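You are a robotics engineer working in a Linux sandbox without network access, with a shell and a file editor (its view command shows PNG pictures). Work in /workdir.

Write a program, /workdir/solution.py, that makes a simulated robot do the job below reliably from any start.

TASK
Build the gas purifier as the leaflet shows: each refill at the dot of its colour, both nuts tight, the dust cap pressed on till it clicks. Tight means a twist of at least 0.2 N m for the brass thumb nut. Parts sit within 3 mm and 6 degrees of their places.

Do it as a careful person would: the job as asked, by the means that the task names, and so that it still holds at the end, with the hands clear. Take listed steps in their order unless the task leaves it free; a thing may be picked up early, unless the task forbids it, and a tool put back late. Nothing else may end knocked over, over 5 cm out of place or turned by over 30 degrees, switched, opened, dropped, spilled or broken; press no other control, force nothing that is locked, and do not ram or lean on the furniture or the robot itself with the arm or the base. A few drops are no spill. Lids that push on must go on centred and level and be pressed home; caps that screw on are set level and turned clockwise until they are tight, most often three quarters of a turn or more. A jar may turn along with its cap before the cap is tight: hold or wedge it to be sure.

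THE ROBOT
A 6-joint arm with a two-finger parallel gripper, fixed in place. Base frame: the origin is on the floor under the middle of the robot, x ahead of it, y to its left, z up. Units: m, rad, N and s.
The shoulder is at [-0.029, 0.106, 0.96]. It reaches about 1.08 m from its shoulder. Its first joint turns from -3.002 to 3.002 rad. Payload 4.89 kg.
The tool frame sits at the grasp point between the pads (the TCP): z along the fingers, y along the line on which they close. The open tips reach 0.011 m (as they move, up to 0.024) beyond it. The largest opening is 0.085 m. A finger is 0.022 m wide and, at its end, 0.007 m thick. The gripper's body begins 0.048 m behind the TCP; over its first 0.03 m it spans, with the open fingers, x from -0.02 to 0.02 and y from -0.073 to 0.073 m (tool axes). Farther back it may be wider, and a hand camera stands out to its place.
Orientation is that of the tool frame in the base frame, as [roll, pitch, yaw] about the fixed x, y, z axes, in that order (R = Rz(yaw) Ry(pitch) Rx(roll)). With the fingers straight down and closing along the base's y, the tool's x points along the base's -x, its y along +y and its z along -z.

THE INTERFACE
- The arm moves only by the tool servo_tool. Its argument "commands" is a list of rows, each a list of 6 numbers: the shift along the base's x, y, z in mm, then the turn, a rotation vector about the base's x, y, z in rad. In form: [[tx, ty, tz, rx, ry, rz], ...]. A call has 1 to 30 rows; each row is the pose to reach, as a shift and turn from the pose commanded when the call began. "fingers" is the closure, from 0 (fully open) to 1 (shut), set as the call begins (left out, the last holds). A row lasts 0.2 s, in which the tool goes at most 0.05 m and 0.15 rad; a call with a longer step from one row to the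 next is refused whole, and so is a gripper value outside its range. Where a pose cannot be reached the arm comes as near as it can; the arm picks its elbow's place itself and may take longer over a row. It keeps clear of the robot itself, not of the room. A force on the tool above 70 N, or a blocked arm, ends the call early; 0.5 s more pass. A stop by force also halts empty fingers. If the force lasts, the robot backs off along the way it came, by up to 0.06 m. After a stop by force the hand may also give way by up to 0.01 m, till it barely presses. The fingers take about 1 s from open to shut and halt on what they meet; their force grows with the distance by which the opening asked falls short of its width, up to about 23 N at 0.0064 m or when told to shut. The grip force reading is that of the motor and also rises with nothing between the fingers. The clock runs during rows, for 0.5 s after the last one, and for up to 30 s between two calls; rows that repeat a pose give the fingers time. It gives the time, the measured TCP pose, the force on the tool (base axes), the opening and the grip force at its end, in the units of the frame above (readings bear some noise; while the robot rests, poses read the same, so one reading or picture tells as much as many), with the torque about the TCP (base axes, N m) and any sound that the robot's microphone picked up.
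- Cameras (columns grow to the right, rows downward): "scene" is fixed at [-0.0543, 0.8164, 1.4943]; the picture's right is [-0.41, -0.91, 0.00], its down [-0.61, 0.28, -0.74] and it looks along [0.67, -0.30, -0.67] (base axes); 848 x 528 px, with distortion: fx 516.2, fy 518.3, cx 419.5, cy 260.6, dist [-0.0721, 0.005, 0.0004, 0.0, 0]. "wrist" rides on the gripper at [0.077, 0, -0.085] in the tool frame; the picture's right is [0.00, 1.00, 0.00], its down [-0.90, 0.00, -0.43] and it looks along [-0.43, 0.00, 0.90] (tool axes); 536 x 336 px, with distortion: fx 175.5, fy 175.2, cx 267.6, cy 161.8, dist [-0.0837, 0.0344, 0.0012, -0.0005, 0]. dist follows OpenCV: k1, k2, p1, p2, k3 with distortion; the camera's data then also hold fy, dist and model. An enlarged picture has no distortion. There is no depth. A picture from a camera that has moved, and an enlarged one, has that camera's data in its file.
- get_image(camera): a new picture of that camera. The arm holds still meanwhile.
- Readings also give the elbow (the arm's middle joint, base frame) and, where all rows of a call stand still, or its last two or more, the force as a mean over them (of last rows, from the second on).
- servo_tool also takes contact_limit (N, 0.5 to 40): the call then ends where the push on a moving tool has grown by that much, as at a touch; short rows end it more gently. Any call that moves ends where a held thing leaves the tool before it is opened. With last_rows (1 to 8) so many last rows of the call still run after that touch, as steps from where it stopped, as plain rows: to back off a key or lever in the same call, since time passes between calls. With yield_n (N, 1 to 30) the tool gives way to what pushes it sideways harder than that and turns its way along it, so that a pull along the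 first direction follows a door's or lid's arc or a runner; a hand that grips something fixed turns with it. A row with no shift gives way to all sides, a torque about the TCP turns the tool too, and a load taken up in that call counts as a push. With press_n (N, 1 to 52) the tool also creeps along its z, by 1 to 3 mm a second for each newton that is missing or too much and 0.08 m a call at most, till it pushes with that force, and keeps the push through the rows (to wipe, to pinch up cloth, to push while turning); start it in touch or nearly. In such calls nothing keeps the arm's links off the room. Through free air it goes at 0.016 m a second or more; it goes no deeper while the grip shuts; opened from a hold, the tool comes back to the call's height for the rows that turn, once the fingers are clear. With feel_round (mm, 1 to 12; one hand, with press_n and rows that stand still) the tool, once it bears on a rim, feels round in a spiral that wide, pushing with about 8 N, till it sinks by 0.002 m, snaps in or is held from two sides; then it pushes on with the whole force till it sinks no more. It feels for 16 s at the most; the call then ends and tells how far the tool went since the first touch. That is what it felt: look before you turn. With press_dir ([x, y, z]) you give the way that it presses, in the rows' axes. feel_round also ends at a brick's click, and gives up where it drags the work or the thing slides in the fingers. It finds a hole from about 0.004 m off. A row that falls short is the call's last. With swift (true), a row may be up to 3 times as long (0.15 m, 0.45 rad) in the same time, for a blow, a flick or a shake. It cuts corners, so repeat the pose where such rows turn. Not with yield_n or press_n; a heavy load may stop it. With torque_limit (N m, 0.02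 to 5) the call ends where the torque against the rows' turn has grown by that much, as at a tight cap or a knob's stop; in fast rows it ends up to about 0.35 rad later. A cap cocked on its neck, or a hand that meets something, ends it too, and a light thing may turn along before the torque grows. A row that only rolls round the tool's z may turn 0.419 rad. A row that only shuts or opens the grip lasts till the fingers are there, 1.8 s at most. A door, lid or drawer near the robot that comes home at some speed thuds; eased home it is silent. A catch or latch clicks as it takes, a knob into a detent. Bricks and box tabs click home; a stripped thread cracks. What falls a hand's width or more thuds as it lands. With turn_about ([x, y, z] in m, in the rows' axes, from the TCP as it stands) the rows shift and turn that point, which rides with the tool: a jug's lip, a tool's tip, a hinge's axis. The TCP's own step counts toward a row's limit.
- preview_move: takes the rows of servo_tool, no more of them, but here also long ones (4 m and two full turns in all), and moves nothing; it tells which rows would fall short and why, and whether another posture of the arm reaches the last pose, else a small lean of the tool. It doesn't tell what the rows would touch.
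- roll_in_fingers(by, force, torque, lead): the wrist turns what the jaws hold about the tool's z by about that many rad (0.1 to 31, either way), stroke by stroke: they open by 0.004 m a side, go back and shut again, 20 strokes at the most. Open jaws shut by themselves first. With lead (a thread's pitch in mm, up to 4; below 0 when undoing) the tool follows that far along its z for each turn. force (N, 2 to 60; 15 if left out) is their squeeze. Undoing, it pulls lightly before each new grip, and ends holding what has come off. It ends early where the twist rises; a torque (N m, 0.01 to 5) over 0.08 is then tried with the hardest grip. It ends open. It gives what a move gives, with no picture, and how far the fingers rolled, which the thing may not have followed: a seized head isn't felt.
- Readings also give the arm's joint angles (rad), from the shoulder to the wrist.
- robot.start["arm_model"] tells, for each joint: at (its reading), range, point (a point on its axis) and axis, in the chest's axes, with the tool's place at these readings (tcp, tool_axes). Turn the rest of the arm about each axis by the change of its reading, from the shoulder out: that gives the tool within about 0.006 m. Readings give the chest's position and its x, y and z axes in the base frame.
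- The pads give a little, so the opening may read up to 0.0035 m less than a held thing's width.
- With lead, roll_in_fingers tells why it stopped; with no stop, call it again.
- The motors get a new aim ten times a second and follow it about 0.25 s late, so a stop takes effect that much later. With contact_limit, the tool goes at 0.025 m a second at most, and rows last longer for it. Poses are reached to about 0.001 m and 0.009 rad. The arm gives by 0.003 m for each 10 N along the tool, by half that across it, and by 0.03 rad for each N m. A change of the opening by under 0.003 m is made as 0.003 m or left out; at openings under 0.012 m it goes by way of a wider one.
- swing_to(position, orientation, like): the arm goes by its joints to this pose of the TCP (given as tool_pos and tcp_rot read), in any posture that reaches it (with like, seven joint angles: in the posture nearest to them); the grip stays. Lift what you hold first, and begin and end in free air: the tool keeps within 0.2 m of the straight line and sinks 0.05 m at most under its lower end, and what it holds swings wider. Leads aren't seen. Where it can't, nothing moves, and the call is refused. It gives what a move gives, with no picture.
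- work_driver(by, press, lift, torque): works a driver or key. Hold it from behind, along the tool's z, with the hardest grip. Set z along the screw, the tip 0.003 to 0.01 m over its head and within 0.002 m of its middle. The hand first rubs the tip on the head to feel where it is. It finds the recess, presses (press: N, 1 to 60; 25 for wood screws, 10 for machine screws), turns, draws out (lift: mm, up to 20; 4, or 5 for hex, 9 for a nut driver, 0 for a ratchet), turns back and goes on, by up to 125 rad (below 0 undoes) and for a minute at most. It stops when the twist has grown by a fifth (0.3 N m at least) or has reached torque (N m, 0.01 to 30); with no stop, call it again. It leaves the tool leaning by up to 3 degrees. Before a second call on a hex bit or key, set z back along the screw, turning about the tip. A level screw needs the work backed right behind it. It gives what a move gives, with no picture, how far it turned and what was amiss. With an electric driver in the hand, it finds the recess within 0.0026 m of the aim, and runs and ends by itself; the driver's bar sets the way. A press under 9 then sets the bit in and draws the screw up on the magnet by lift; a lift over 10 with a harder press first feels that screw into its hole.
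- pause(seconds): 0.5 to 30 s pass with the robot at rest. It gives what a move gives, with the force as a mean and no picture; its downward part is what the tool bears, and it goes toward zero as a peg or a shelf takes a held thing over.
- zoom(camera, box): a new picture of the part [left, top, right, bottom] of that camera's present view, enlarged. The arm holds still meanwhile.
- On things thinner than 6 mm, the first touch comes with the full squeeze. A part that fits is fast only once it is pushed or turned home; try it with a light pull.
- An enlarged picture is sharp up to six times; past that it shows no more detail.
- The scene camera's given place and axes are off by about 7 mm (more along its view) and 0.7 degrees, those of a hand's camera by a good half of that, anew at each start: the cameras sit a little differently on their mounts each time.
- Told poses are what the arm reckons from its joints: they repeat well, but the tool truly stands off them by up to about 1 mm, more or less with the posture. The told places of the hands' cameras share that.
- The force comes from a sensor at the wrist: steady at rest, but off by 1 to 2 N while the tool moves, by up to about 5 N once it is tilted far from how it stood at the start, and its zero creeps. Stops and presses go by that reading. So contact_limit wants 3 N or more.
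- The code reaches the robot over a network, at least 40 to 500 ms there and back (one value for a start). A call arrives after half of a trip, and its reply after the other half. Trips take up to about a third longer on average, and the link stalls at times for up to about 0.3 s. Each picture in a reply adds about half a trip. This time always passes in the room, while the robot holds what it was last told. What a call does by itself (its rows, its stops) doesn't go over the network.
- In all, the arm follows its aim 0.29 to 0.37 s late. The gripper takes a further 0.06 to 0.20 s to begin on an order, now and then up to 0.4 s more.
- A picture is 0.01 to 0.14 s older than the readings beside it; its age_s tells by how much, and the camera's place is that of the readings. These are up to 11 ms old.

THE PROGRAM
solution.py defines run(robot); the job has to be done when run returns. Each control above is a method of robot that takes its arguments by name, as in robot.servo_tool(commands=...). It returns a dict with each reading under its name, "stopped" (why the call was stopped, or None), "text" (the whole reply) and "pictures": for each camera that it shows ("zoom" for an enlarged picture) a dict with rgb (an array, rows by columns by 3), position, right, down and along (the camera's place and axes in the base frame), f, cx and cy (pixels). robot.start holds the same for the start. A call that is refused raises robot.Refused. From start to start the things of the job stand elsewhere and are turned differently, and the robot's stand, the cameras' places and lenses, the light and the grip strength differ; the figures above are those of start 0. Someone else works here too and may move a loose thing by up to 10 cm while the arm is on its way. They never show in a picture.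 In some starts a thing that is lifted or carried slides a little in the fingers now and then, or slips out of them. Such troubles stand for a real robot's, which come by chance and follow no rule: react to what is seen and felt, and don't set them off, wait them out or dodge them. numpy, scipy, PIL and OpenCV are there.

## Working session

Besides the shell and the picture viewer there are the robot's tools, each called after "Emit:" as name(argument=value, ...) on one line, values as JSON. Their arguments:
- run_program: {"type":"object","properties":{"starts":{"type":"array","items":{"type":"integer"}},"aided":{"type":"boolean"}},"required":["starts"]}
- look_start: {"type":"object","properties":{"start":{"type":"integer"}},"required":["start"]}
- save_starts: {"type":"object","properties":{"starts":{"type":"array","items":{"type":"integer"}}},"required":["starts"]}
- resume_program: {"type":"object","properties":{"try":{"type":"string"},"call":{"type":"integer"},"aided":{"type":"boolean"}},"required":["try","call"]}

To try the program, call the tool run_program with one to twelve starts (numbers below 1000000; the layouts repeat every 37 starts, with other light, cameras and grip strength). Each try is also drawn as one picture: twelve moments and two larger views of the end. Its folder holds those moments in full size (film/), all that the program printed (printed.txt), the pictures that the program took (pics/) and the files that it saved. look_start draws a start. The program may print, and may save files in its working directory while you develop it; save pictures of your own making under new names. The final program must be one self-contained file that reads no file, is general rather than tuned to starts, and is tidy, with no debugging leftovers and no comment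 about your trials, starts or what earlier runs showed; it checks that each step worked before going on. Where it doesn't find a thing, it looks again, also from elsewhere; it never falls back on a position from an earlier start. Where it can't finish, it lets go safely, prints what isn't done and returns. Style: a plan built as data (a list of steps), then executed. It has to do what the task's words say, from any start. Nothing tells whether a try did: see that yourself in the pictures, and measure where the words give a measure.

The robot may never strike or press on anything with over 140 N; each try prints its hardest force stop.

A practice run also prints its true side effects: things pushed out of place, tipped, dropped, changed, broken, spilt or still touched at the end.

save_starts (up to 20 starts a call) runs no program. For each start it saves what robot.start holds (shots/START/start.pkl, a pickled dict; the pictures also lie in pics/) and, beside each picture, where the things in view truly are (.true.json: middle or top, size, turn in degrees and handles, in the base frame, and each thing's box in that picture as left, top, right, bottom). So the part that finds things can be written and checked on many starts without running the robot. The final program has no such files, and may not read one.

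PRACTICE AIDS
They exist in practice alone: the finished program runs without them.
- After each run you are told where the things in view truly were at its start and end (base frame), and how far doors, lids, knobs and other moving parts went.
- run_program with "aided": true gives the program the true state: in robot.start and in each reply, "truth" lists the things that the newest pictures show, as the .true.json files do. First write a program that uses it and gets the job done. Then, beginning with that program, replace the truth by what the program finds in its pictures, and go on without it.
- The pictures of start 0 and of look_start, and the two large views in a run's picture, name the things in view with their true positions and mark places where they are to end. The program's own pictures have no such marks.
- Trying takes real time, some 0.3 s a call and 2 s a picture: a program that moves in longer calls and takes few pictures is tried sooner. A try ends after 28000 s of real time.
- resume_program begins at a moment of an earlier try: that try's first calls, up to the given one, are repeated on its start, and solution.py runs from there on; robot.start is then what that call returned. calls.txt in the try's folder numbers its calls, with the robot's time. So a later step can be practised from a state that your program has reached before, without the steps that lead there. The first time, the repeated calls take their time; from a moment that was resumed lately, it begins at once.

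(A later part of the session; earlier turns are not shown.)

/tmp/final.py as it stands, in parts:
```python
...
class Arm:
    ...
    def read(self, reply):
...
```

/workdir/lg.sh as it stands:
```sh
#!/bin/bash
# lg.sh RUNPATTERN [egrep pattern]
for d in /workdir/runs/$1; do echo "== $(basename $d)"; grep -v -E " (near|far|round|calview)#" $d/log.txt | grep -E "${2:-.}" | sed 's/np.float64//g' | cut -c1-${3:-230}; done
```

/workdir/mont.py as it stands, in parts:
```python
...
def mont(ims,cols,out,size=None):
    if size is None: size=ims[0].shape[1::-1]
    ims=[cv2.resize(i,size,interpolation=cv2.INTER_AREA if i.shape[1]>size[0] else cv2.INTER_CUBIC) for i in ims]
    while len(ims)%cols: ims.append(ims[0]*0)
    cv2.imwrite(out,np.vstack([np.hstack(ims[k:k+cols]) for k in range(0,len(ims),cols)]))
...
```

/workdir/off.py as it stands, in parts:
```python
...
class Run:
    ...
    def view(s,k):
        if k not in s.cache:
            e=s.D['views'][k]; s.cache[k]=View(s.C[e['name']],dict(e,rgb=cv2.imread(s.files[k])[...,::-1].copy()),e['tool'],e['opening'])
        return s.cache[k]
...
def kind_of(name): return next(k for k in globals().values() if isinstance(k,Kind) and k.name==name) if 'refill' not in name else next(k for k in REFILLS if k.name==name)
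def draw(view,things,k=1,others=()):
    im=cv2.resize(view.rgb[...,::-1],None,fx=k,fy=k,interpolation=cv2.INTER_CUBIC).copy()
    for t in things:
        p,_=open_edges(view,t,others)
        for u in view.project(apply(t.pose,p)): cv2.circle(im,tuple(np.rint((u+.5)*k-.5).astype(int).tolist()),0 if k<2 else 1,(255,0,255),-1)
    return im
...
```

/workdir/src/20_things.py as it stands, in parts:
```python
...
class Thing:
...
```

```bash
cd /workdir; cat src/70_handler.py
```

```text
# ---------------------------------------------------------------------------------------------
# Taking parts up and setting them down
# ---------------------------------------------------------------------------------------------

PERCH = 15.5 * MM           # how high over the bench top a ring lies on its holder


class Handler(Scout):
    """Takes loose parts up, keeps track of them in the fingers, and sets them down."""

    def __init__(self, robot):
        super().__init__(robot)
        self.first_grip = self.taken_from = None

    def touch_down(self, tool, force=4, pace=2.5 * MM):
        """Moves toward the pose till something resists; returns how far short of it the hand has stayed."""
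        stopped = self.arm.move(tool, shift=pace, contact_limit=force)
        if stopped and "left the tool" in stopped:
            raise Trouble(stopped)
        return norm((tool - self.arm.tool)[:3, 3]) if stopped else 0.0

    def back_off(self, distance=45 * MM):
        self.arm.move(self.arm.tool @ frame(-distance * Z), shift=15 * MM)

    def hover(self, part, tool, opening):
        """Brings the open fingers before that pose and looks at the part; returns the change in the part's pose."""
        kind = part.kind
        depth = min(fingertip(opening) - apply(inverse(tool), part.corners)[:, 2].min(), 30 * MM)
        self.travel(tool @ frame(-(depth + 20 * MM) * Z), opening)
        view, seen = self.wrist.shoot(padded(part.corners, 10 * MM)), Thing(kind, part.pose)
        swivel = 0 if kind.round and abs(part.pose[2, 2]) > 0.99 else 0.03
        freedom = Freedom(seen, (3 * MM, 3 * MM, 0.5 * MM, 0, 0, swivel), seen.middle)
        share = fit([view], [seen], [freedom], 3 * MM, [thing for thing in self.bench.things if thing is not part])
        log("hover", share, rate(seen, [view]), (seen.middle - part.middle) / MM, view=view, things=[seen])
        if share < 0.3 or rate(seen, [view]) < 0.2:
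            raise Trouble(f"the {kind.name} is not where it was seen")
        change, part.pose = seen.pose @ inverse(part.pose), seen.pose
        self.go(change @ tool @ frame(-(depth + 3 * MM) * Z), rest=0)
        return change

    def reach_round(self, part, taken, grip):
        """Lowers the open fingers round the part. A ring is so thin that they feel for what it lies on."""
        kind, tool = part.kind, taken @ grip
        if kind is RING:
            short = self.touch_down(shifted(tool, -8 * MM * Z), 3)
            leeway, rise = 6.8 * MM + part.middle[2] - apply(taken, kind.middle)[2], 1.5 * MM
        else:
            short = self.touch_down(tool, 4, 4 * MM)
            leeway, rise = 4 * MM, fingertip(kind.hold.width * MM) - fingertip(open_width(kind))
        log("down", short / MM)
        if short > leeway:
            raise Trouble(f"the fingers met something on their way to the {kind.name}")
        if short:       # the fingertips reach farther as they shut
            self.arm.move(shifted(self.arm.tool, rise * Z))

    def pick(self, part, carry):
        kind = part.kind
        taken = self.hover(part, carry.taken @ carry.grip, open_width(kind)) @ carry.taken
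        self.bench.failed.append(taken @ carry.grip)
        self.reach_round(part, taken, carry.grip)
        self.arm.set_fingers(0)
        log("grip", self.arm.opening / MM, self.arm.reply["grasp_force"], self.arm.force)
        if kind is RING and 36 * MM < self.arm.opening < 42 * MM:
            self.unhook(part, taken)
        if abs(self.arm.opening / MM - kind.hold.width) > (2.2 if kind.round else 3):
            self.arm.set_fingers(open_width(kind))
            raise Trouble(f"the fingers did not close on the {kind.name}")
        self.bench.failed.pop()
        if kind is not RING:
            self.bench.add_holder(part)
        self.take_hold(part, taken)
        self.go(shifted(self.arm.tool, 20 * MM * Z), shift=8 * MM, rest=0)
        if not self.holding():
            raise Trouble(f"the {kind.name} has not come up")

    def unhook(self, ring, pose):
        """Takes a ring by its hoop, too lightly to hold what fills its bore, so that it can be put aside."""
        width = self.arm.opening
        self.arm.set_fingers(open_width(RING))
        self.arm.set_fingers(width - 1.5 * MM)
        log("unhook", self.arm.opening / MM, self.arm.reply["grasp_force"])
        self.take_hold(ring, pose)
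        raise Trouble("the seal ring is hooked on something")

    def take_hold(self, part, pose):
        """Notes the grip; the shutting pads have set the part square between them."""
        local = Thing(part.kind, inverse(self.arm.tool) @ pose)
        axis = local.pose[:3, :3] @ part.kind.axis
        local.pose = shifted(turned(local.pose, swing(axis, unit(axis * [1, 0, 1])), local.middle), -local.middle * Y)
        self.load, self.taken_from = part, pose
        self.grip = self.first_grip = inverse(local.pose)

    def on_holder(self, part):
        """Whether it is a ring that sits on its holder, whose lip fills its bore."""
        return (part.kind is RING and abs(part.pose[2, 2]) > np.cos(5 * DEG)
                and abs(part.corners[:, 2].min() - self.bench.top - PERCH) < 4 * MM)

    def unseat(self, ring):
        """Tips a ring up on its holder's lip and pushes it off onto the board; tells whether there was room."""
        bench, opening, grip = self.bench, open_width(RING), top_grip(RING, higher=-4)
        around = bench.obstacles(ring)
        bench.add_holder(ring)
        obstacles = bench.obstacles(ring)
        standing = KDTree(obstacles.data[obstacles.data[:, 2] > bench.top + BOARD])

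        def awkwardness(tool):
            """The cost of pushing the ring along the tool's -y, and of taking it up there."""
            spot = ring.middle - 40 * MM * tool[:3, 1] - 7 * MM * Z
            there = shifted(tool, spot - ring.middle + 4 * MM * Z)
            room = max(bench.room(turned(there, turn(angle * DEG * Z), spot), opening, obstacles) for angle in (65, 90, 115))
            return (min(bench.strain(shifted(tool, 4 * MM * Z - 46 * MM * tool[:3, 1]), opening, around, 0.1), 40) / 3
                    + 10 * (1 - max(room, 0) / AMPLE) ** 2 + 500 * max(22 * MM - standing.query(spot)[0], 0)
                    + max(215 - np.sum(norm(bench.boards - spot) < 50 * MM), 0) / 7)

        pose, _ = bench.easiest(ring, spins(RING, ring.pose), grip, obstacles, liking=awkwardness)
        if pose is None:
            return False
        pose = self.hover(ring, pose @ grip, opening) @ pose
        tool = pose @ grip
        high = tool[:3, 1]
        self.touch_down(tool, 5, 6 * MM)
        self.arm.set_fingers(36 * MM)
        tipped = turned(self.arm.tool, turn(10 * DEG * cross(high, Z)), ring.middle - 17 * MM * high)
        self.arm.move(shifted(tipped, -1 * MM * high), shifted(tipped, -6.5 * MM * high), shift=3 * MM)
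        self.arm.set_fingers(opening)
        over = frame(ring.middle + (3.3 * MM + fingertip(opening)) * Z, tool[:3, :3])
        self.arm.move(shifted(over, -3 * MM * high))
        self.arm.move(shifted(over, -46 * MM * high), shift=22 * MM)
        self.go(shifted(self.arm.tool, 30 * MM * Z))
        ring.pose = shifted(ring.pose, -36 * MM * high - 7 * MM * Z)
        return True

    def shove(self, part):
        """Pushes a short part along or over with the shut fingers; tells whether there was a way to."""
        found = part.kind.short and self.bench.best_shove(part)
        if not found:
            return False
        tool, stroke = found
        tool = self.hover(part, tool, 0) @ tool
        short = self.touch_down(shifted(tool, -3 * MM * Z), 3)
        log("shoving", short / MM, stroke / MM)
        if short > 7 * MM:
            raise Trouble(f"the fingers met something beside the {part.kind.name}")
        tool = shifted(tool, max(short - 1.5 * MM, 0) * Z)
        self.arm.move(tool)
        self.arm.move(shifted(tool, stroke), shift=4 * MM, contact_limit=4)
        part.pose = shifted(part.pose, (self.arm.tool - tool)[:3, 3] - 7 * MM * unit(stroke))
        self.bench.failed.clear()
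        log("shoved", (self.arm.tool - tool)[:3, 3] / MM, self.arm.force)
        self.go(shifted(self.arm.tool, 40 * MM * Z - 5 * MM * unit(stroke)))
        return True

    def restage(self, part):
        """Moves a part to a bare spot, upright if it can be; tells whether there was a way to."""
        carry = self.bench.way_round(part)
        log("stage", carry and (carry.cost, round(np.arctan2(carry.grip[0, 2], -carry.grip[2, 2]) / DEG), [round(angle_between(-Z, (p @ carry.grip)[:3, 2]) / DEG) for p in (carry.taken, carry.left)], carry.left[2, 2], np.round(carry.left[:3, 3] / MM), apply(inverse(carry.grip), part.kind.centre) / MM))
        if carry:
            self.pick(part, carry)
            self.set_down(carry.left)
        return bool(carry)

    def make_room(self, part):
        """Moves the loose part that stands most in the way of this one; tells whether there was any."""
        def gap(other):
            return other.kind.distance(apply(inverse(other.pose), part.middle + np.outer([0, 0.03, 0.06], Z))).min()

        others = [other for other in self.bench.things if other is not part and not other.built_in
                  and other.kind is not RING and gap(other) < 70 * MM]
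        for other in sorted(others, key=gap)[:2]:
            other = self.seek(other)
            moved = other and self.restage(other)
            self.bench.put_first(part)
            if moved:
                return True
        return False

    def holding(self):
        return bool(self.load) and self.arm.opening > (self.load.kind.hold.width - 4) * MM

    def measure_load(self):
        """Finds how the part sits in the fingers, where it may have slid or swung; tells whether it is seen."""
        if not self.holding():
            raise Trouble(f"the {self.load.kind.name} has slipped out")
        kind, tool = self.load.kind, self.arm.tool
        if kind is RING:        # it need only drop round the spigot
            return True
        taken, axes = Thing(kind, tool @ inverse(self.first_grip)), tool[:3, :3]
        view = self.wrist.shoot(padded(np.r_[taken.corners, taken.corners - 10 * MM * Z], 5 * MM))
        pads = apply(tool, (fingertip(self.arm.opening) - 5 * MM) * Z)

        def attempt(slide, angle):
            part = Thing(kind, shifted(turned(taken.pose, turn(angle * axes[:, 1]), pads), -slide * Z))
            shifts = (0.7 * MM, 0.7 * MM, 2 * MM) if slide else (1.5 * MM, 0.7 * MM, 0.5 * MM)
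            turns = (0.005, 0.04 if angle else 0.01, 0.005)
            share = fit([view], [part], [Freedom(part, shifts + turns, pads, axes, axes)], 2 * MM)
            return share - 0.03 * bool(slide) - 3 * slide - 0.4 * abs(angle), part.pose

        tries = [attempt(slide * MM, 0) for slide in range(0, 7 if kind.short else 16, 3)]
        if max(share for share, _ in tries) < 0.6:
            tries += [attempt(slide * MM, angle * DEG) for slide in (0, 4, 8) for angle in (5, -5, 10, -10, 17, -17)]
        share, pose = max(tries, key=lambda pair: pair[0])
        log("load", share, np.array([t[0] for t in tries[:6]]), (Thing(kind, pose).middle - taken.middle) @ axes / MM, turn_vector(pose[:3, :3] @ taken.pose[:3, :3].T) @ axes / DEG, self.arm.opening / MM, view=view, things=[Thing(kind, pose)])
        if share > 0.25:
            self.grip = inverse(pose) @ tool
        return share > 0.25

    def let_go(self):
        part, self.load = self.load, None
        part.pose = self.arm.tool @ inverse(self.grip)
        self.arm.set_fingers(open_width(part.kind))
        self.back_off()
        self.bench.put_first(part)
        return part

    def set_down(self, place):
        """Leaves the held part in that pose, lowering it till it touches."""
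        self.travel(shifted(place, 30 * MM * Z) @ self.grip)
        self.measure_load()
        self.go(shifted(place, 12 * MM * Z) @ self.grip, shift=10 * MM)
        short = self.touch_down(shifted(place, -(FALL + 20 * MM) * Z) @ self.grip, 3)
        log("set", short / MM)
        self.let_go()

    def put_aside(self):
        """Sets the held part down on a bare spot, or where it was taken from, or else right below."""
        part, bench = self.load, self.bench
        self.go(shifted(self.arm.tool, 40 * MM * Z), shift=10 * MM)
        obstacles = bench.obstacles(part)
        for places in bench.free_places(part), [self.taken_from], bench.free_places(part, 90):
            place, _ = bench.easiest(part, places, self.grip, obstacles)
            if place is not None:
                return self.set_down(place)
        self.touch_down(shifted(self.arm.tool, (bench.top - self.arm.tool[2, 3]) * Z), 3, 5 * MM)
        self.let_go()

    def empty_hand(self):
        """Leaves the hand empty, open and drawn back; tells whether a part has fallen from it."""
        for _ in range(3):
            if self.holding():
                with suppress(Trouble, self.robot.Refused):
                    self.put_aside()
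        fallen, self.load = self.load is not None, None
        with suppress(self.robot.Refused):
            self.arm.set_fingers(min(self.arm.opening + 2 * PLAY, FULL_OPENING))
            self.back_off()
        return fallen
```

```bash
cd /workdir; cat src/75_builder.py src/80_plan.py src/90_run.py src/dev_run.py strip.py
```

```text
# ---------------------------------------------------------------------------------------------
# Building the parts in
# ---------------------------------------------------------------------------------------------

ATTEMPTS = 7
SEATED = 2.5                # mm that a part may stand over its seat
TWISTS = (0.28,) * 5 + (0.25,) * 2 + (0.23,) * 2        # N m on a nut; less, once the pads have slid on it for long
PITCH = 1.0                 # mm, of the studs' thread


@dataclass(frozen=True)
class Step:
    """A part, its seat on the base in mm, and the way in which it goes on."""
    title: str
    kind: Kind
    seat: tuple
    entry: float            # the height at which it first meets what it goes on
    action: object


class Builder(Handler):
    """Carries out the steps. Heights are those of a part's underside over the bench top, in mm."""

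    def __init__(self, robot):
        super().__init__(robot)
        self.seat = None        # the held part's pose on the base

    def carry_out(self, step):
        doubts = 0
        for _ in range(ATTEMPTS):
            try:
                if not self.built_in(step):
                    self.fetch(step, doubts)
                    self.bring(step)
                return step.action(self, step)
            except (Trouble, self.robot.Refused) as trouble:
                print(f"{step.title}: {trouble}")
                log("TROUBLE", trouble)
                doubts = max(doubts + 1, 2 * self.empty_hand())
        raise Trouble(f"{ATTEMPTS} attempts have failed")

    def built_in(self, step):
        """The part that is on the step's seat, or None."""
        seat = apply(self.base.pose, np.array(step.seat) * MM + step.kind.middle)
        return next((thing for thing in self.bench.things
                     if thing.kind is step.kind and thing.built_in and norm(thing.middle - seat) < 25 * MM), None)

    def seats(self, step):
        """The poses in which the part may be let go."""
        height = step.entry if step.kind is RING else step.seat[2]
        return spins(step.kind, self.base.pose @ frame(np.array([*step.seat[:2], height]) * MM))

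    def blindness(self, tool):
        """The cost of a hand whose camera stands away from the base's dots."""
        return 1.5 * (1 + tool[:3, 0] @ self.base.pose[:3, 1])

    def fetch(self, step, doubts):
        """Takes a part up in a grip with which it can go on; one that lies badly is first moved till it lies well."""
        for _ in range(7):
            part, doubts = self.locate(step.kind, doubts), 0
            if self.on_holder(part):
                remedies = self.unseat, self.make_room
            elif len(self.bench.failures(part.middle)) > 1 and self.shove(part):
                continue
            elif carry := self.bench.best_carry(part, top_grips(part.kind), self.seats(step), self.blindness):
                log("carry", carry.cost, round(np.arcsin(carry.grip[0, 2]) / DEG), round(bearing((inverse(self.base.pose) @ carry.left @ carry.grip)[:3, 0]) / DEG))
                self.seat = inverse(self.base.pose) @ carry.left
                return self.pick(part, carry)
            else:
                remedies = self.restage, self.shove, self.make_room
            if not any(remedy(part) for remedy in remedies):
                break
        self.bench.put_last(part)
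        raise Trouble(f"there is no room to grip the {part.kind.name}")

    def hand_at(self, height):
        """The tool's pose with the held part over its seat."""
        return self.base.pose @ shifted(self.seat, (height * MM - self.seat[2, 3]) * Z) @ self.grip

    def height(self):
        return (inverse(self.base.pose) @ self.arm.tool @ inverse(self.grip))[2, 3] / MM

    def bring(self, step):
        """Carries the part high over its seat, and turns the hand as the base now needs it."""
        high = max(CARRY_HEIGHT / MM, step.entry + 30)
        before = shifted(self.hand_at(high), -(40 if step.kind.round else 100) * MM * self.base.pose[:3, 1])
        self.travel(before if self.arm.linkage.solve(shifted(before, 20 * MM * Z)) else self.hand_at(high))
        self.follow_base()
        self.measure_load()
        seat, _ = self.bench.easiest(self.load, self.seats(step), self.grip, self.bench.obstacles(self.load),
                                     liking=self.blindness)
        if seat is None:
            raise Trouble("there is no room for the hand at the seat")
        self.seat = inverse(self.base.pose) @ seat
        self.travel(self.hand_at(high))

    def line_up(self, step, height):
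        """Holds the part at that height and right over its seat, by a close look at both."""
        kind = step.kind
        for again in False, True:
            if again:
                self.bring(step)
            self.go(self.hand_at(height + 8), shift=25 * MM, contact_limit=8)
            self.measure_load()
            if kind is BAR or self.see_base():      # the bar hides the dots
                break
        foot = kind.corners[kind.corners[:, 2] < MM]
        for _ in range(5):
            self.go(self.hand_at(height), shift=4 * MM)
            miss = apply((self.hand_at(height) - self.arm.tool) @ inverse(self.grip), foot)
            log("miss", norm(miss[:, :2]).max() / MM, np.ptp(miss[:, 2]) / MM)
            if norm(miss[:, :2]).max() < (0.8 if kind.round else 0.5) * MM:
                break
        log("lined", (inverse(self.base.pose @ frame(self.seat[:3, 3])) @ self.arm.tool @ inverse(self.grip))[:3, 3] / MM)

    def lower(self, height):
        """Lowers the part toward that height till it bears on something; returns how far over it it has stayed."""
        self.touch_down(shifted(self.arm.tool, (height - 4 - self.height()) * MM * Z))
        log("lower", (inverse(self.base.pose @ frame(self.seat[:3, 3])) @ self.arm.tool @ inverse(self.grip))[:3, 3] / MM, self.arm.force, self.arm.torque)
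        return self.height() - height

    def insert(self, step, height):
        """Lowers the part onto what it goes on, down to that height; where it meets a rim, it feels for the hole."""
        for _ in range(3):
            self.line_up(step, step.entry + 3)
            if self.lower(height) < SEATED:
                return
            self.arm.press(8, feel_round=2.5)
            log("feel", self.arm.reply["text"].split("chest axes")[1][50:])
            if self.lower(height) < SEATED:
                return
        if self.height() > step.entry - 4:
            raise Trouble(f"the {step.kind.name} does not go on")

    def leave(self):
        """Lets the part go on its seat."""
        part = self.let_go()
        part.pose, part.built_in = self.base.pose @ self.seat, True
        return part

    def feel_top(self, part, tool):
        """How far the part stands over its seat, as the fingertips feel its top from that pose."""
        self.go(shifted(tool, 20 * MM * Z), opening=part.kind.hold.gap * MM, rest=3)
        self.touch_down(shifted(tool, -7.5 * MM * Z), 4, 4 * MM)
        log("top", (self.arm.tool[2, 3] - tool[2, 3]) / MM, self.arm.force)
        return (self.arm.tool[2, 3] - tool[2, 3]) / MM

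    def tamp(self, part, force=8):
        """Feels whether the part sits on its seat, and pushes it down where it stands proud."""
        kind, here = part.kind, self.arm.tool
        gap = kind.hold.gap * MM
        tool = frame(apply(part.pose, kind.hold.top * MM * Z) - fingertip(gap) * here[:3, 2], here[:3, :3])
        tool = shifted(tool, min(11 * MM, kind.hold.width * MM / 2) * np.tan(angle_between(-Z, here[:3, 2])) * Z)
        proud = self.feel_top(part, tool)
        for circling in 1, 2:
            if proud > SEATED:
                self.arm.press(force, 10, circling * MM)
                proud = self.feel_top(part, tool)
        self.go(shifted(tool, 30 * MM * Z))
        if not -2 * SEATED < proud < SEATED:
            part.pose, part.built_in = shifted(part.pose, max(proud, 0) * MM / 2 * Z), False
            raise Trouble(f"the top of the {kind.name} is {proud:+.0f} mm off")

    def lay_on(self, step):
        self.insert(step, step.seat[2])
        self.tamp(self.leave())

    def press_on(self, step):
        """Presses the cap on till it clicks."""
        clicks = self.arm.clicks
        self.insert(step, step.entry - 2)
        for force, options in (14, {}), (19, {}), (19, {"feel_round": 2}):
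            if self.arm.clicks == clicks:
                self.arm.press(force, **options)
                log("press", self.height(), self.arm.force)
        if self.arm.clicks == clicks and self.height() > step.entry - 4:
            raise Trouble("the dust cap does not go on")
        part = self.leave()
        if self.arm.clicks == clicks:
            self.tamp(part, 26)

    def see_ring(self, ring, seat):
        """Takes up how the ring lies on the boss, cocked to any side or level at any height; tells whether it is seated."""
        self.see_base()
        seat = self.base.pose @ seat
        view, middle = self.wrist.shoot(padded(apply(seat, RING.corners), 18 * MM)), apply(seat, RING.middle)

        def attempt(tilt, high, up):
            seen = Thing(RING, shifted(turned(seat, turn(tilt * cross(high, Z)), middle), up * Z - 9 * MM * np.sin(tilt) * high))
            spread = ((3 * MM, 3 * MM, 1 * MM, 0.1, 0.1, 0) if tilt else
                      (0.5 * MM, 0.5 * MM, 2 * MM, 0.1, 0.1, 0) if up else (0.5 * MM,) * 3 + (0.02, 0.02, 0))
            shares = [fit([view], [seen], [Freedom(seen, spread, seen.middle)], (3 if up else 1.5) * MM, [self.base])
                      for _ in range(2)]
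            return shares[-1] + rate(seen, [view]) + 0.03 * (not up), seen.pose

        tries = [attempt(0, X, up * MM) for up in (0, 5, 10)]
        tries += [attempt(22 * DEG, heading(angle * DEG), 7.5 * MM) for angle in range(0, 360, 45)]
        sureness, pose = max(tries, key=lambda pair: pair[0])
        log("ring", sureness, (apply(inverse(seat) @ pose, RING.middle) - RING.middle) / MM, angle_between(Z, pose[:3, 2]) / DEG, bearing(-(inverse(view.tool) @ pose)[:3, 2]) / DEG, view=view, things=[Thing(RING, pose)])
        if sureness < 0.9:
            raise Trouble("the seal ring has not landed on its boss")
        ring.pose = pose
        return sureness > 1.55 and pose[2, 2] > np.cos(4 * DEG) and ring.middle[2] < middle[2] + 2 * MM

    def settle(self, ring, seat):
        """Draws a cocked ring to the middle of its boss, and pushes it down."""
        seat, obstacles = self.base.pose @ seat, self.bench.obstacles(ring)
        off = (ring.middle - seat[:3, 3]) * [1, 1, 0]

        def cost(option):
            tool, aside = option
            return (self.blindness(tool) + angle_between(tool[:3, 0], self.arm.tool[:3, 0]) / 2 - norm(aside) / MM
                    + sum(self.bench.strain(shifted(tool, by), open_width(RING), obstacles, 0.16) for by in (0 * off, aside)))

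        tool, aside = min(((pose @ top_grip(RING), off * min(1, most * MM / norm(off)))
                           for pose in spins(RING, seat)[:36] for most in (7, 3, 0)), key=cost)
        if cost((tool, aside)) == np.inf:
            raise Trouble("there is no room for the hand at the seal ring")
        log("settle", bearing((inverse(seat) @ tool)[:3, 0]) / DEG, [self.bench.room(shifted(tool, by), open_width(RING), obstacles) / MM for by in (0 * off, aside)])
        self.travel(shifted(tool, aside + 30 * MM * Z), open_width(RING))
        self.touch_down(shifted(tool, aside), 4, 5 * MM)
        self.arm.set_fingers(37.5 * MM)
        log("hoop", self.arm.opening / MM, self.arm.reply["grasp_force"], (self.arm.tool - tool)[:3, 3] / MM)
        self.arm.move(shifted(self.arm.tool, (tool - self.arm.tool)[:3, 3] * [1, 1, 0] + 0.7 * MM * unit(off)), shift=2 * MM, contact_limit=3)
        log("drawn", (self.arm.tool - tool)[:3, 3] / MM, self.arm.force)
        self.arm.set_fingers(46 * MM)
        tool = shifted(tool, (fingertip(26 * MM) - fingertip(RING.hold.width * MM) - 0.2 * MM) * Z)
        self.arm.move(shifted(tool, 30 * MM * Z))
        for gap, height in (22, BOSS_TOP - PLATE - 0.5), (30, 5):
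            self.arm.set_fingers(gap * MM)
            self.arm.move(shifted(tool, (height - 3) * MM * Z), shift=4 * MM, contact_limit=6)
            log("tamp", gap, (self.arm.tool - tool)[2, 3] / MM - height, self.arm.force)
            for force in 6, 8:
                if self.arm.tool[2, 3] > tool[2, 3] + (height + 0.5) * MM:
                    self.arm.press(force, 8, 1 * MM)
                    log("tamp2", gap, (self.arm.tool - tool)[2, 3] / MM - height, self.arm.force)
            self.arm.move(shifted(tool, 22 * MM * Z))
        self.arm.move(shifted(tool, 50 * MM * Z), opening=open_width(RING))

    def drop_on(self, step):
        """Drops a ring round the spigot, and settles it on the boss till it is seen to lie flat."""
        self.line_up(step, step.entry)
        ring, seat = self.let_go(), frame(np.array(step.seat) * MM)
        for _ in range(7):
            if self.see_ring(ring, seat):
                ring.pose, ring.built_in = self.base.pose @ seat, True
                return
            self.settle(ring, seat)
        raise Trouble("the seal ring does not go down round its boss")

    def see_nut(self, nut):
        """Takes up where the nut is on its stud; returns how far over its seat it stands, or None if it is not there."""
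        view, tries = self.wrist.shoot(padded(nut.corners, 15 * MM)), []
        for up in range(0, 20, 4):
            seen = Thing(NUT, shifted(self.base.pose @ self.seat, up * MM * Z))
            tries.append((fit([view], [seen], [Freedom(seen, (1 * MM, 1 * MM, 3 * MM, 0, 0, 0), seen.middle)], 3 * MM), seen.pose))
        share, pose = max(tries, key=lambda pair: pair[0])
        log("nut", share, (inverse(self.base.pose) @ pose)[:3, 3] / MM, (inverse(self.base.pose) @ self.arm.tool)[:3, 3] / MM, view=view, things=[Thing(NUT, pose)])
        if share < 0.55:
            return None
        nut.pose = pose
        return (pose - self.base.pose @ self.seat)[2, 3] / MM

    def come_to_nut(self, nut):
        """Brings the open fingers over the nut on its stud, and makes sure that it is there."""
        grip = top_grip(NUT)
        for _ in range(2):
            seat, _ = self.bench.easiest(nut, spins(NUT, self.base.pose @ self.seat), grip,
                                         self.bench.obstacles(nut), liking=self.blindness)
            if seat is None:
                raise Trouble("there is no room for the hand at the thumb nut")
            self.travel(shifted(seat @ grip, 35 * MM * Z), open_width(NUT))
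            if self.see_nut(nut) is not None:
                return
            self.follow_base()
        nut.built_in = False
        raise Trouble("the thumb nut is not on its stud")

    def screw_on(self, step):
        """Sets a nut on its stud, unless one is there, and turns it till it is down on the bar and tight."""
        if self.load:
            self.insert(step, step.entry - 6)
            self.leave()
        nut, self.seat = self.built_in(step), frame(np.array(step.seat) * MM)
        self.come_to_nut(nut)
        for twist in TWISTS:
            place = np.r_[nut.pose[:2, 3], (self.base.pose @ self.seat @ top_grip(NUT))[2, 3]]
            self.touch_down(frame(place, axes_from(self.arm.tool[:3, 0], -Z)), 6, 5 * MM)
            tight = "twist" in (self.arm.read(self.robot.roll_in_fingers(by=31, lead=PITCH, torque=twist)) or "")
            log("roll", self.arm.reply["stopped"], self.arm.reply["text"].split("chest axes")[1][50:], self.arm.torque, self.arm.opening / MM)
            self.arm.set_fingers(open_width(NUT))
            proud = self.see_nut(nut)
            if proud is None:
                raise Trouble("the thumb nut is out of sight")
            if tight and proud < SEATED + 1:
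                return self.back_off()
            if tight:       # it binds on the way down
                self.arm.read(self.robot.roll_in_fingers(by=-4))
        raise Trouble("the thumb nut does not come tight")

    def withdraw(self):
        """Leaves the hand empty and well clear of everything."""
        if self.load:
            self.empty_hand()
        with suppress(self.robot.Refused):
            self.arm.move(shifted(self.arm.tool, 0.08 * Z))


# ---------------------------------------------------------------------------------------------
# The plan
# ---------------------------------------------------------------------------------------------

STATIONS = tuple(zip(("blue", "green", "black"), COLUMNS, REFILLS))
PLAN = [
    Step("dust cap on the port", CAP, (*PORT, 31), 42, Builder.press_on),
    *(Step(f"seal ring at the {colour} dot", RING, (x, ROW, 26.5), SPIGOT_TOP + 2, Builder.drop_on)
      for colour, x, _ in STATIONS),
    *(Step(f"frit at the {colour} dot", FRIT, (x, ROW, 40.5), SPIGOT_TOP, Builder.lay_on)
      for colour, x, _ in STATIONS),
    *(Step(f"{refill.name} at its dot", refill, (x, ROW, 49.5), SPIGOT_TOP, Builder.lay_on)
      for _, x, refill in STATIONS),
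    *(Step(f"sleeve at the {colour} dot", SLEEVE, (x, ROW, 31.5), 122, Builder.lay_on)
      for colour, x, _ in STATIONS),
    *(Step(f"sleeve head at the {colour} dot", HEAD, (x, ROW, 125.5), 133.5, Builder.lay_on)
      for colour, x, _ in STATIONS),
    Step("clamp bar over the studs", BAR, (0, ROW, 145.5), STUD_TOP, Builder.lay_on),
    *(Step(f"thumb nut at the {colour} end", NUT, (x, ROW, 157.5), STUD_TOP, Builder.screw_on)
      for colour, x in (("blue", -108), ("black", 108))),
    Step("first thumb nut still tight", NUT, (-108, ROW, 157.5), STUD_TOP, Builder.screw_on),
]


def run(robot):
    builder, left = Builder(robot), list(PLAN)
    try:
        builder.survey()
        while left:
            builder.carry_out(left[0])
            print(f"Done: {left.pop(0).title}")
    except (Trouble, robot.Refused) as trouble:
        print(f"Giving up: {trouble}")
        print("Not done:", "; ".join(step.title for step in left))
    builder.withdraw()

def run(robot):
    import traceback
    first=0
    if STATE: B,first=restore(robot,STATE)
    else: B=Builder(Counted(robot,robot.start))
    ROBOT[0]=B
    try:
        if not STATE: B.survey()
        for k,step in enumerate(PLAN):
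            if k<first or (ONLY and k not in ONLY): continue
            log('STEP',k,step.title,'call',CALLS[0]); checkpoint(B,k)
            try: B.carry_out(step)
            except Trouble as e: print('FAILED',step.title,e); log('FAILED',step.title,e)
        checkpoint(B,k+1); log('DONE'); print('all done')
    except Exception as e:
        traceback.print_exc(); log('ERROR',repr(e))
    try: B.withdraw()
    except Exception as e: log('ERROR',repr(e))
    dump(B.robot)
import glob,re,ast,sys
src=''.join(open(f).read().strip('\n')+'\n\n\n' for f in sorted(glob.glob('/workdir/src/[1-9]*.py')))
out=[]
for l in src.split('\n'):
    if re.match(r'\s*log\(',l) or re.match(r'\s*(thing\.note|best\.cost) =',l): continue
    out.append(l)
s=re.sub(r'\n{4,}','\n\n\n','\n'.join(out)).strip('\n')+'\n'
s=re.sub(r'^( +)short = (self\.touch_down\(shifted\(place)',r'\1\2',s,flags=re.M)
ast.parse(s); open(sys.argv[1] if sys.argv[1:] else '/workdir/solution.py','w').write(s)
print(len(s.split('\n')),'lines; longest',max(map(len,s.split('\n'))))
```

```bash
cd /workdir; cat show.py; ./lg.sh '052_start21*' 'load|STEP|lower|feel|carry' 170 | sed -n 1,90p
```

```text
# show.py RUNPATTERN tag[,tag] [from] [to] [cols] : overlays of logged fits
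exec(open('/workdir/off.py').read())
ims=[]; tags=sys.argv[2].split(','); lo=int(sys.argv[3]) if len(sys.argv)>3 else 0; hi=int(sys.argv[4]) if len(sys.argv)>4 else 9999; cols=int(sys.argv[5]) if len(sys.argv)>5 else 4
for d in sorted(glob.glob('/workdir/runs/'+sys.argv[1])):
    R=Run(d)
    for e in R.log:
        if e['tag'] in tags and lo<=e['view']<=hi:
            v=R.view(e['view']); T=[Thing(kind_of(n),p) for n,p in e['things']]
            im=draw(v,T,1); im=cv2.resize(im,(1920//cols,1200//cols),interpolation=cv2.INTER_AREA) if im.shape[1]!=1920//cols else im
            cv2.putText(im,'%d %s#%d'%(R.n,e['tag'],e['view']),(3,18),0,.6,(0,0,255),2); ims.append(im)
mont(ims,cols,'/workdir/v/a.png'); print(len(ims))
== 052_start21
  49.7 STEP 0 dust cap on the port call 42
  87.5 carry 4.84 -10 -70
 106.3 load#26 0.92 [0.92 0.26 0.17] [-0.31 0.05 -0.04] [-0.01 -0.03 0.00] 14.90
 114.4 load#27 0.76 [0.41 0.16 0.31 0.51 0.34 0.29] [0.44 0.06 0.12] [0.00 -14.88 -0.00] 14.90
 119.2 lower [0.68 -0.07 15.36] [-2.20 -4.40 1.10] [0.36 -0.21 -0.05]
 136.5 feel 2, -0.0002, 1.0]]
 137.2 lower [0.49 -2.32 14.86] [-0.20 0.20 -0.30] [-0.03 -0.02 0.00]
 138.4 load#29 0.65 [0.65 0.63 0.36] [0.85 -0.01 0.08] [-0.00 -0.06 0.00] 14.90
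 143.3 lower [0.58 -0.29 4.89] [0.00 0.00 1.10] [-0.09 0.00 0.05]
 150.9 STEP 1 seal ring at the blue dot call 76
 180.3 carry 2.34 0 -150
 215.3 STEP 2 seal ring at the green dot call 115
 244.5 carry 1.97 0 -90
 297.2 STEP 3 seal ring at the black dot call 169
 327.2 carry 3.31 0 -30
 381.2 STEP 4 frit at the blue dot call 224
 389.4 carry 1.32 -5 -40
 403.1 load#76 0.80 [0.80 0.35 0.46] [-0.12 0.04 -0.01] [0.01 0.01 -0.00] 24.80
 410.3 load#77 0.80 [0.80 0.45 0.49] [-0.15 0.05 -0.07] [0.00 -0.04 -0.00] 24.80
 415.5 lower [0.24 -0.21 -0.59] [0.70 0.30 1.00] [-0.05 0.08 0.03]
 422.8 STEP 5 frit at the green dot call 250
 429.3 carry 0.40 0 -100
 440.7 load#84 0.75 [0.75 0.71 0.51] [0.59 0.08 0.02] [0.01 -0.04 0.00] 23.60
 448.3 load#85 0.82 [0.82 0.74 0.39] [0.51 0.13 -0.02] [0.01 -0.04 0.00] 23.60
 453.4 lower [0.67 -0.27 -0.85] [0.50 0.70 0.80] [-0.05 0.03 0.01]
 460.9 STEP 6 frit at the black dot call 276
 467.8 carry 1.32 5 -40
 484.9 load#92 0.87 [0.87 0.76 0.62] [0.45 0.16 -0.03] [0.00 -0.04 0.00] 23.60
 492.2 load#93 0.79 [0.79 0.71 0.54] [0.26 0.00 -0.03] [-0.00 -0.01 -0.00] 23.60
 497.2 lower [0.30 0.21 -0.49] [0.00 0.20 0.70] [-0.01 0.01 0.00]
 504.5 STEP 7 blue refill at its dot call 302
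 535.2 load#99 0.54 [0.54 0.34 0.15 0.05 0.06 -0.04] [-0.26 0.07 0.16] [0.03 -0.04 0.12] 23.90
 575.6 load#104 0.84 [0.84 0.29 0.32 0.23 0.44 0.50] [-0.19 -0.24 0.20] [0.01 0.05 -0.01] 23.60
 588.6 carry 0.77 0 -150
 600.3 load#110 0.79 [0.61 0.79 0.78 0.30 0.27 0.35] [-0.17 -0.06 4.02] [0.12 0.09 -0.00] 23.60
 607.9 load#111 0.77 [0.53 0.77 0.77 0.27 0.27 0.35] [-0.22 -0.07 4.09] [0.16 0.10 -0.00] 23.60
 613.7 lower [-0.18 -0.02 -1.00] [0.20 0.40 0.80] [-0.04 0.00 0.01]
 621.2 STEP 8 green refill at its dot call 365
 628.1 carry 1.05 -10 -100
 642.1 load#118 0.88 [0.88 0.85 0.36 0.40 0.53 0.48] [0.14 0.13 0.55] [-0.26 -0.19 0.05] 23.90
 649.6 load#119 0.88 [0.88 0.84 0.41 0.44 0.58 0.52] [0.14 0.05 0.61] [-0.17 -0.11 0.03] 23.90
 654.1 lower [0.19 -0.11 -0.46] [0.30 0.40 1.20] [-0.06 0.03 0.01]
 661.4 STEP 9 black refill at its dot call 391
 667.3 carry 2.14 -15 -130
 680.8 load#126 0.63 [0.51 0.42 0.56 0.63 0.57 0.41] [2.52 0.06 9.27] [-0.01 0.15 0.00] 23.60
 688.5 load#127 0.55 [0.50 0.45 0.51 0.53 0.55 0.36] [2.32 -0.01 10.59] [-0.04 -0.57 0.01] 23.60
 692.9 lower [0.16 0.16 8.92] [0.40 1.30 1.00] [-0.13 0.03 -0.03]
 710.2 feel 2, -0.0001, 1.0]]
 711.4 lower [-0.45 -1.08 7.85] [0.30 2.90 1.00] [0.08 -0.01 -0.01]
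 712.8 load#129 0.60 [0.36 0.45 0.48 0.30 0.33 0.40] [1.35 0.20 9.14] [-0.08 -6.69 0.02] 23.60
 718.5 lower [0.01 0.54 9.41] [0.30 0.20 1.20] [-0.07 -0.03 0.01]
 735.8 feel 2, -0.0002, 1.0]]
 736.9 lower [-0.11 0.95 8.31] [0.30 1.10 0.80] [-0.12 -0.06 -0.02]
 738.4 load#131 0.53 [0.37 0.39 0.20 0.28 0.36 0.44] [0.02 -0.03 9.08] [0.02 -8.06 -0.00] 23.60
 743.5 lower [-0.16 -0.55 8.45] [0.30 0.50 1.40] [-0.02 -0.05 0.01]
 760.8 feel 0.0, 1.0]]
 762.0 lower [0.16 -2.81 7.16] [-0.20 3.90 1.20] [0.07 0.00 -0.01]
 769.4 STEP 10 sleeve at the blue dot call 435
 774.9 carry 3.13 -15 -50
 791.5 load#138 0.56 [0.56 0.54 0.56 0.53 0.51 0.56] [-0.30 -0.21 0.07] [0.07 0.01 -0.02] 34.70
 797.3 load#139 0.57 [0.57 0.39 0.56 0.53 0.51 0.55] [-0.30 -0.31 0.09] [-0.00 -0.25 -0.00] 34.70
 808.3 lower [0.23 0.95 18.52] [0.60 1.60 1.50] [-0.02 -0.04 0.06]
 825.6 feel 1, -0.0002, 1.0]]
 826.7 lower [-1.62 1.15 17.10] [1.90 0.60 1.20] [-0.11 -0.08 0.02]
 831.0 load#141 0.59 [0.54 0.54 0.54 0.58 0.52 0.59] [4.98 -0.43 13.76] [0.10 0.58 -0.03] 34.70
 842.7 lower [0.26 -0.44 2.48] [0.40 0.60 1.80] [-0.13 0.03 0.03]
 850.4 STEP 11 sleeve at the green dot call 470
 856.6 carry 3.14 -15 -50
 873.9 load#148 0.74 [0.69 0.74 0.55 0.55 0.45 0.52] [0.02 -0.38 2.49] [0.00 -0.36 -0.00] 35.70
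 881.6 load#149 0.69 [0.69 0.56 0.55 0.46 0.50 0.49] [-0.05 0.11 0.00] [-0.05 0.10 0.01] 35.70
 894.2 lower [0.14 0.57 -1.09] [0.70 1.20 1.10] [-0.15 0.07 -0.05]
 901.7 STEP 12 sleeve at the black dot call 498
 923.3 load#155 0.86 [0.86 0.41 0.41 0.35 0.24 0.27] [0.22 -0.13 0.05] [-0.00 -0.11 0.00] 36.00
 936.8 carry 1.51 0 -140
 949.7 load#161 0.70 [0.70 0.60 0.58 0.42 0.42 0.41] [0.30 -0.10 -0.18] [0.25 0.63 -0.00] 36.00
 954.8 load#162 0.78 [0.78 0.61 0.45 0.55 0.54 0.45] [0.04 -0.10 -0.18] [0.28 0.37 0.00] 36.00
 966.4 lower [0.53 0.48 -0.52] [0.60 0.40 0.80] [-0.07 0.07 0.00]
 973.8 STEP 13 sleeve head at the blue dot call 543
 979.4 carry 0.78 0 -140
 993.5 load#169 0.77 [0.77 0.12 0.14] [-0.55 0.11 0.04] [0.01 -0.11 0.00] 35.30
 997.9 load#170 0.83 [0.83 0.79 0.05] [-0.54 0.06 0.03] [0.01 -0.13 0.00] 35.30
1002.2 lower [0.05 -0.07 -0.76] [-0.30 0.30 0.70] [-0.03 -0.07 -0.01]
1009.9 STEP 14 sleeve head at the green dot call 569
1017.1 carry 0.50 0 -130
1034.2 load#177 0.78 [0.78 0.74 0.09] [-0.63 0.06 0.26] [0.02 0.03 -0.00] 35.30
1039.2 load#178 0.80 [0.80 0.76 0.07] [-0.52 0.10 0.24] [-0.00 0.01 0.00] 35.30
1043.4 lower [0.44 -0.12 -0.85] [-0.10 0.30 1.30] [-0.05 -0.06 -0.01]
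1050.8 STEP 15 sleeve head at the black dot call 595
1057.5 carry 0.57 0 -140
```

```bash
cd /workdir; cat src/40_views.py src/45_fitting.py; python3 - <<'E'
exec(open('/workdir/off.py').read())
ims=[]
R=Run(glob.glob('/workdir/runs/052_start21*')[0])
for e in R.log:
    if e['tag']=='load' and e['view'] in (26,27,126,127,138,141):
        v=R.view(e['view']); T=[Thing(kind_of(n),p) for n,p in e['things']]
        im=draw(v,T,1); im=cv2.resize(im,(640,400),interpolation=cv2.INTER_AREA)
        cv2.putText(im,'%d'%(e['view']),(3,18),0,.6,(0,0,255),2); ims.append(im)
mont(ims,3,'/workdir/v/a.png')
E
```

```text
# ---------------------------------------------------------------------------------------------
# Pictures
# ---------------------------------------------------------------------------------------------

def camera_pose(picture):
    return frame(picture["position"], np.stack([picture[k] for k in ("right", "down", "along")], 1))


def pick_pixels(image, pixels):
    flat = np.ascontiguousarray(pixels.reshape(-1, 2), np.float32)
    rows = -(-len(flat) // 256)
    grid = np.resize(flat, (rows, 256, 2))
    values = cv2.remap(image, grid, None, cv2.INTER_LINEAR, borderMode=cv2.BORDER_REPLICATE)
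    return values.reshape(rows * 256, -1)[:len(flat)].reshape(*pixels.shape[:-1], *image.shape[2:])


class View:
    """A picture without distortion, with the robot's pose at that time."""

    def __init__(self, camera, picture, tool, opening):
        self.camera, self.rgb, self.tool = camera, picture["rgb"], tool
        self.told, self.f = camera_pose(picture), picture["f"]
        if camera.name == "wrist":      # its place is taken from the tool's, by which the arm is steered
            self.told[:3, 3] = tool[:3, 3] - self.told[:3, :3] @ inverse(camera.mount)[:3, 3]
        self.centre = np.array([picture["cx"], picture["cy"]])
        self.size = np.array(self.rgb.shape[1::-1])
        self.hand = hand_solids(round(opening / MM))
        self.tints = {}

    @property
    def pose(self):
        return self.told @ self.camera.pose

    @property
    def eye(self):
        return self.pose[:3, 3]

    def project(self, points):
        local = apply(inverse(self.pose), points)
        return self.centre + self.f * local[..., :2] / np.maximum(local[..., 2:], 1e-3)

    def rays(self, pixels):
        flat = (pixels - self.centre) / self.f
        return np.concatenate([flat, np.ones_like(flat[..., :1])], -1) @ self.pose[:3, :3].T

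    def inside(self, pixels, border=1):
        return ((pixels >= border) & (pixels < self.size - 1 - border)).all(-1)

    def scale(self, point):
        """Pixels for each metre at that point."""
        return self.f / max(apply(inverse(self.pose), point)[2], 0.05)

    @cached_property
    def logs(self):
        return np.log(cv2.GaussianBlur(self.rgb.astype(np.float32), (0, 0), 0.8) + 12)

    @cached_property
    def colours(self):
        """Lightness, redness and blueness, as logarithms and against the bench top."""
        red, green, blue = cv2.split(self.logs - self.camera.white.astype(np.float32))
        return green, red - green, blue - green

    def tint(self, rule):
        if rule not in self.tints:
            self.tints[rule] = rule(*self.colours).astype(np.float16)
        return self.tints[rule].astype(np.float32)

    @cached_property
    def clear(self):
        """1 where the fingers do not hide the bench."""
        mask = np.ones(self.rgb.shape[:2], np.uint8)
        for solid in self.hand[:FINGERS_AND_PALM]:
            corners = apply(self.tool, solid.corners)
            corners = corners[apply(inverse(self.pose), corners)[:, 2] > 5 * MM]
            if len(corners) > 2:
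                hull = cv2.convexHull(np.clip(self.project(corners), -9999, 9999).astype(np.int32))
                cv2.fillConvexPoly(mask, hull, 0)
        return cv2.erode(mask, np.ones((9, 9), np.uint8))

    def shows(self, pixels):
        column, row = np.moveaxis(np.clip(pixels, 0, self.size - 1).astype(int), -1, 0)
        return self.inside(pixels) & (self.clear[row, column] > 0)


class Camera:
    """One of the two cameras. Its pose is how it truly sits against the place that it is told at."""

    def __init__(self, arm, name):
        self.arm, self.name, self.lens = arm, name, arm.robot.start["pictures"][name]
        self.mount, self.size = camera_pose(self.lens), np.array(self.lens["rgb"].shape[1::-1])
        if name == "wrist":
            self.mount = inverse(arm.tool) @ self.mount
        self.pose = np.eye(4)
        self.balance(self.lens["rgb"])

    def balance(self, *pictures):
        """Takes the bright part of these pictures, which is the bench top, for white."""
        pixels = np.concatenate([rgb[::3, ::3].reshape(-1, 3) for rgb in pictures])
        self.white = np.log(np.median(pixels[pixels[:, 1] >= np.percentile(pixels[:, 1], 70)], 0) + 12.0)

    def shoot(self, points):
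        """An enlarged picture that takes in the points."""
        told = self.arm.tool @ self.mount if self.name == "wrist" else self.mount
        local = apply(inverse(told @ self.pose), points)
        flat = local[:, :2] / np.maximum(local[:, 2:], 0.3 * norm(local)[:, None])
        square = np.minimum((flat ** 2).sum(1, keepdims=True), 2)
        flat *= 1 + self.lens["dist"][0] * square + self.lens["dist"][1] * square ** 2
        pixels = np.clip(flat * self.lens["f"] + [self.lens["cx"], self.lens["cy"]], 0, self.size)
        low, high = pixels.min(0), pixels.max(0)
        return self.crop((low + high) / 2 / self.size, ((high - low) / self.size).max())

    def crop(self, middle, share):
        """An enlarged picture of that share of the field's width."""
        half = self.size * np.clip(share, 1 / 6, 0.98) / 2
        middle = np.clip(middle * self.size, half, self.size - half)
        box = np.rint(np.r_[middle - half, middle + half]).astype(int).tolist()
        return View(self, self.arm.robot.zoom(camera=self.name, box=box)["pictures"]["zoom"],
                    self.arm.tool, self.arm.opening)

    def tool_for(self, eye, side, tilt):
        """The tool's pose with the hand's camera at the eye and on that side, the fingers tilted away from it."""
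        axes = axes_from(heading(side), -np.sin(tilt) * heading(side) - np.cos(tilt) * Z)
        return frame(eye - axes @ self.mount[:3, 3], axes)

# ---------------------------------------------------------------------------------------------
# Fitting a thing's edges to pictures
# ---------------------------------------------------------------------------------------------

@dataclass
class Edges:
    """Points on a thing's edges, and where a picture shows them."""
    view: View
    thing: Thing
    points: np.ndarray
    normals: np.ndarray
    pixels: np.ndarray
    weights: np.ndarray

    def misses(self):
        shown = self.view.project(apply(self.thing.pose, self.points))
        return ((shown - self.pixels) * self.normals).sum(1)


def open_edges(view, thing, others):
    """The points and tangents of the thing's edges that nothing hides in this view."""
    eye = apply(inverse(thing.pose), view.eye)
    points, tangents = (np.concatenate(part) for part in zip(*thing.kind.edges(eye)))
    keep = view.inside(view.project(apply(thing.pose, points)), 4)
    blockers = [(thing.pose, thing.kind.solids, -0.15 * MM),
                (view.tool, view.hand[:FINGERS_AND_PALM], 1.5 * MM)]
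    blockers += [(other.pose, other.kind.solids, 0.3 * MM) for other in others
                 if other is not thing and not other.kind.clear and other.near_line(thing, view.eye)]
    for pose, solids, margin in blockers:
        local, local_eye = apply(inverse(pose) @ thing.pose, points), apply(inverse(pose), view.eye)
        for solid in solids:
            keep &= ~solid.blocks(local, local_eye, margin)
    return points[keep], tangents[keep]


def find_edges(view, thing, reach, others=()):
    """Looks across each edge of the thing, as far as the reach, for the step in the picture."""
    points, tangents = open_edges(view, thing, others)
    if len(points) < 4:
        return None
    pixels = view.project(apply(thing.pose, points))
    along = unit(view.project(apply(thing.pose, points + 0.1 * MM * tangents)) - pixels)
    normals = along[:, ::-1] * [1, -1]
    span = int(np.clip(reach * view.scale(thing.middle), 2, 40))
    steps = np.arange(-span - 2, span + 3.0)
    grid = (pixels[:, None, None] + steps[:, None, None] * normals[:, None, None]
            + np.arange(-3, 3.1, 1.5)[:, None] * along[:, None, None])
    profile = pick_pixels(view.logs, grid).mean(2) @ thing.kind.channels
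    slope = norm(profile[:, 2:] - profile[:, :-2])
    inner, offsets = slope[:, 1:-1], steps[2:-2]
    peaks = (inner >= slope[:, :-2]) & (inner >= slope[:, 2:])
    best = np.argmax(peaks * np.minimum(inner, 0.25) * np.exp(-(offsets / span) ** 2), 1)
    row = np.arange(len(best))
    before, top, after = (slope[row, best + k] for k in range(3))
    offset = offsets[best] + np.clip((after - before) / (2 * (2 * top - before - after) + 1e-9), -1, 1)
    return Edges(view, thing, points, normals, pixels + offset[:, None] * normals,
                 peaks[row, best] * ramp(top, 0.02, 0.12))


@dataclass
class Freedom:
    """How a pose may change in a fit: the spread of three shifts and of three turns about a point."""
    owner: object
    spread: tuple
    about: np.ndarray
    shift_axes: np.ndarray = field(default_factory=lambda: np.eye(3))
    turn_axes: np.ndarray = field(default_factory=lambda: np.eye(3))

    def __post_init__(self):
        self.first, self.free = self.owner.pose, np.flatnonzero(self.spread)

    def set(self, values):
        change = np.zeros(6)
        change[self.free] = values * np.take(self.spread, self.free)
        self.owner.pose = shifted(turned(self.first, turn(self.turn_axes @ change[3:]), self.about),
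                                  self.shift_axes @ change[:3])


def solve(misses, freedoms, values, weigh, rounds=3):
    """Weighted least squares over the freedoms; their spreads hold what the data leave open."""
    cuts = np.cumsum([len(freedom.free) for freedom in freedoms])[:-1]

    def at(trial):
        for freedom, part in zip(freedoms, np.split(trial, cuts)):
            freedom.set(part)
        return misses()

    for _ in range(rounds):
        miss = at(values)
        slopes = np.stack([(at(values + step) - miss) / 1e-3 for step in 1e-3 * np.eye(len(values))], 1)
        weighted = slopes.T * weigh(miss)
        values = values - np.linalg.solve(weighted @ slopes + np.eye(len(values)), weighted @ miss + values)
    at(values)
    return values


def fit(views, things, freedoms, reach, others=()):
    """Lays the things' edges on the pictures; returns the share of them that the pictures bear out."""
    values = np.zeros(sum(len(freedom.free) for freedom in freedoms))
    share = 0.0
    for span in (reach, reach, max(reach / 2, 0.8 * MM), max(reach / 4, 0.7 * MM), 0.6 * MM):
        found = [find_edges(view, thing, span, others) for view in views for thing in things]
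        found = [edges for edges in found if edges]
        if not found:
            return 0.0
        weights = np.concatenate([edges.weights for edges in found])
        scales = np.concatenate([np.full(len(e.weights), e.view.scale(e.thing.middle)) for e in found])
        loose = np.maximum(0.4 * span * scales, 0.7)

        def misses():
            return np.concatenate([edges.misses() for edges in found])

        values = solve(misses, freedoms, values,
                       lambda miss: 0.3 * weights / (1 + (miss / loose) ** 2) ** 2 / loose ** 2)
        share = float(np.mean(weights * (np.abs(misses()) < np.maximum(0.35 * MM * scales, 1.0))))
    return share
```

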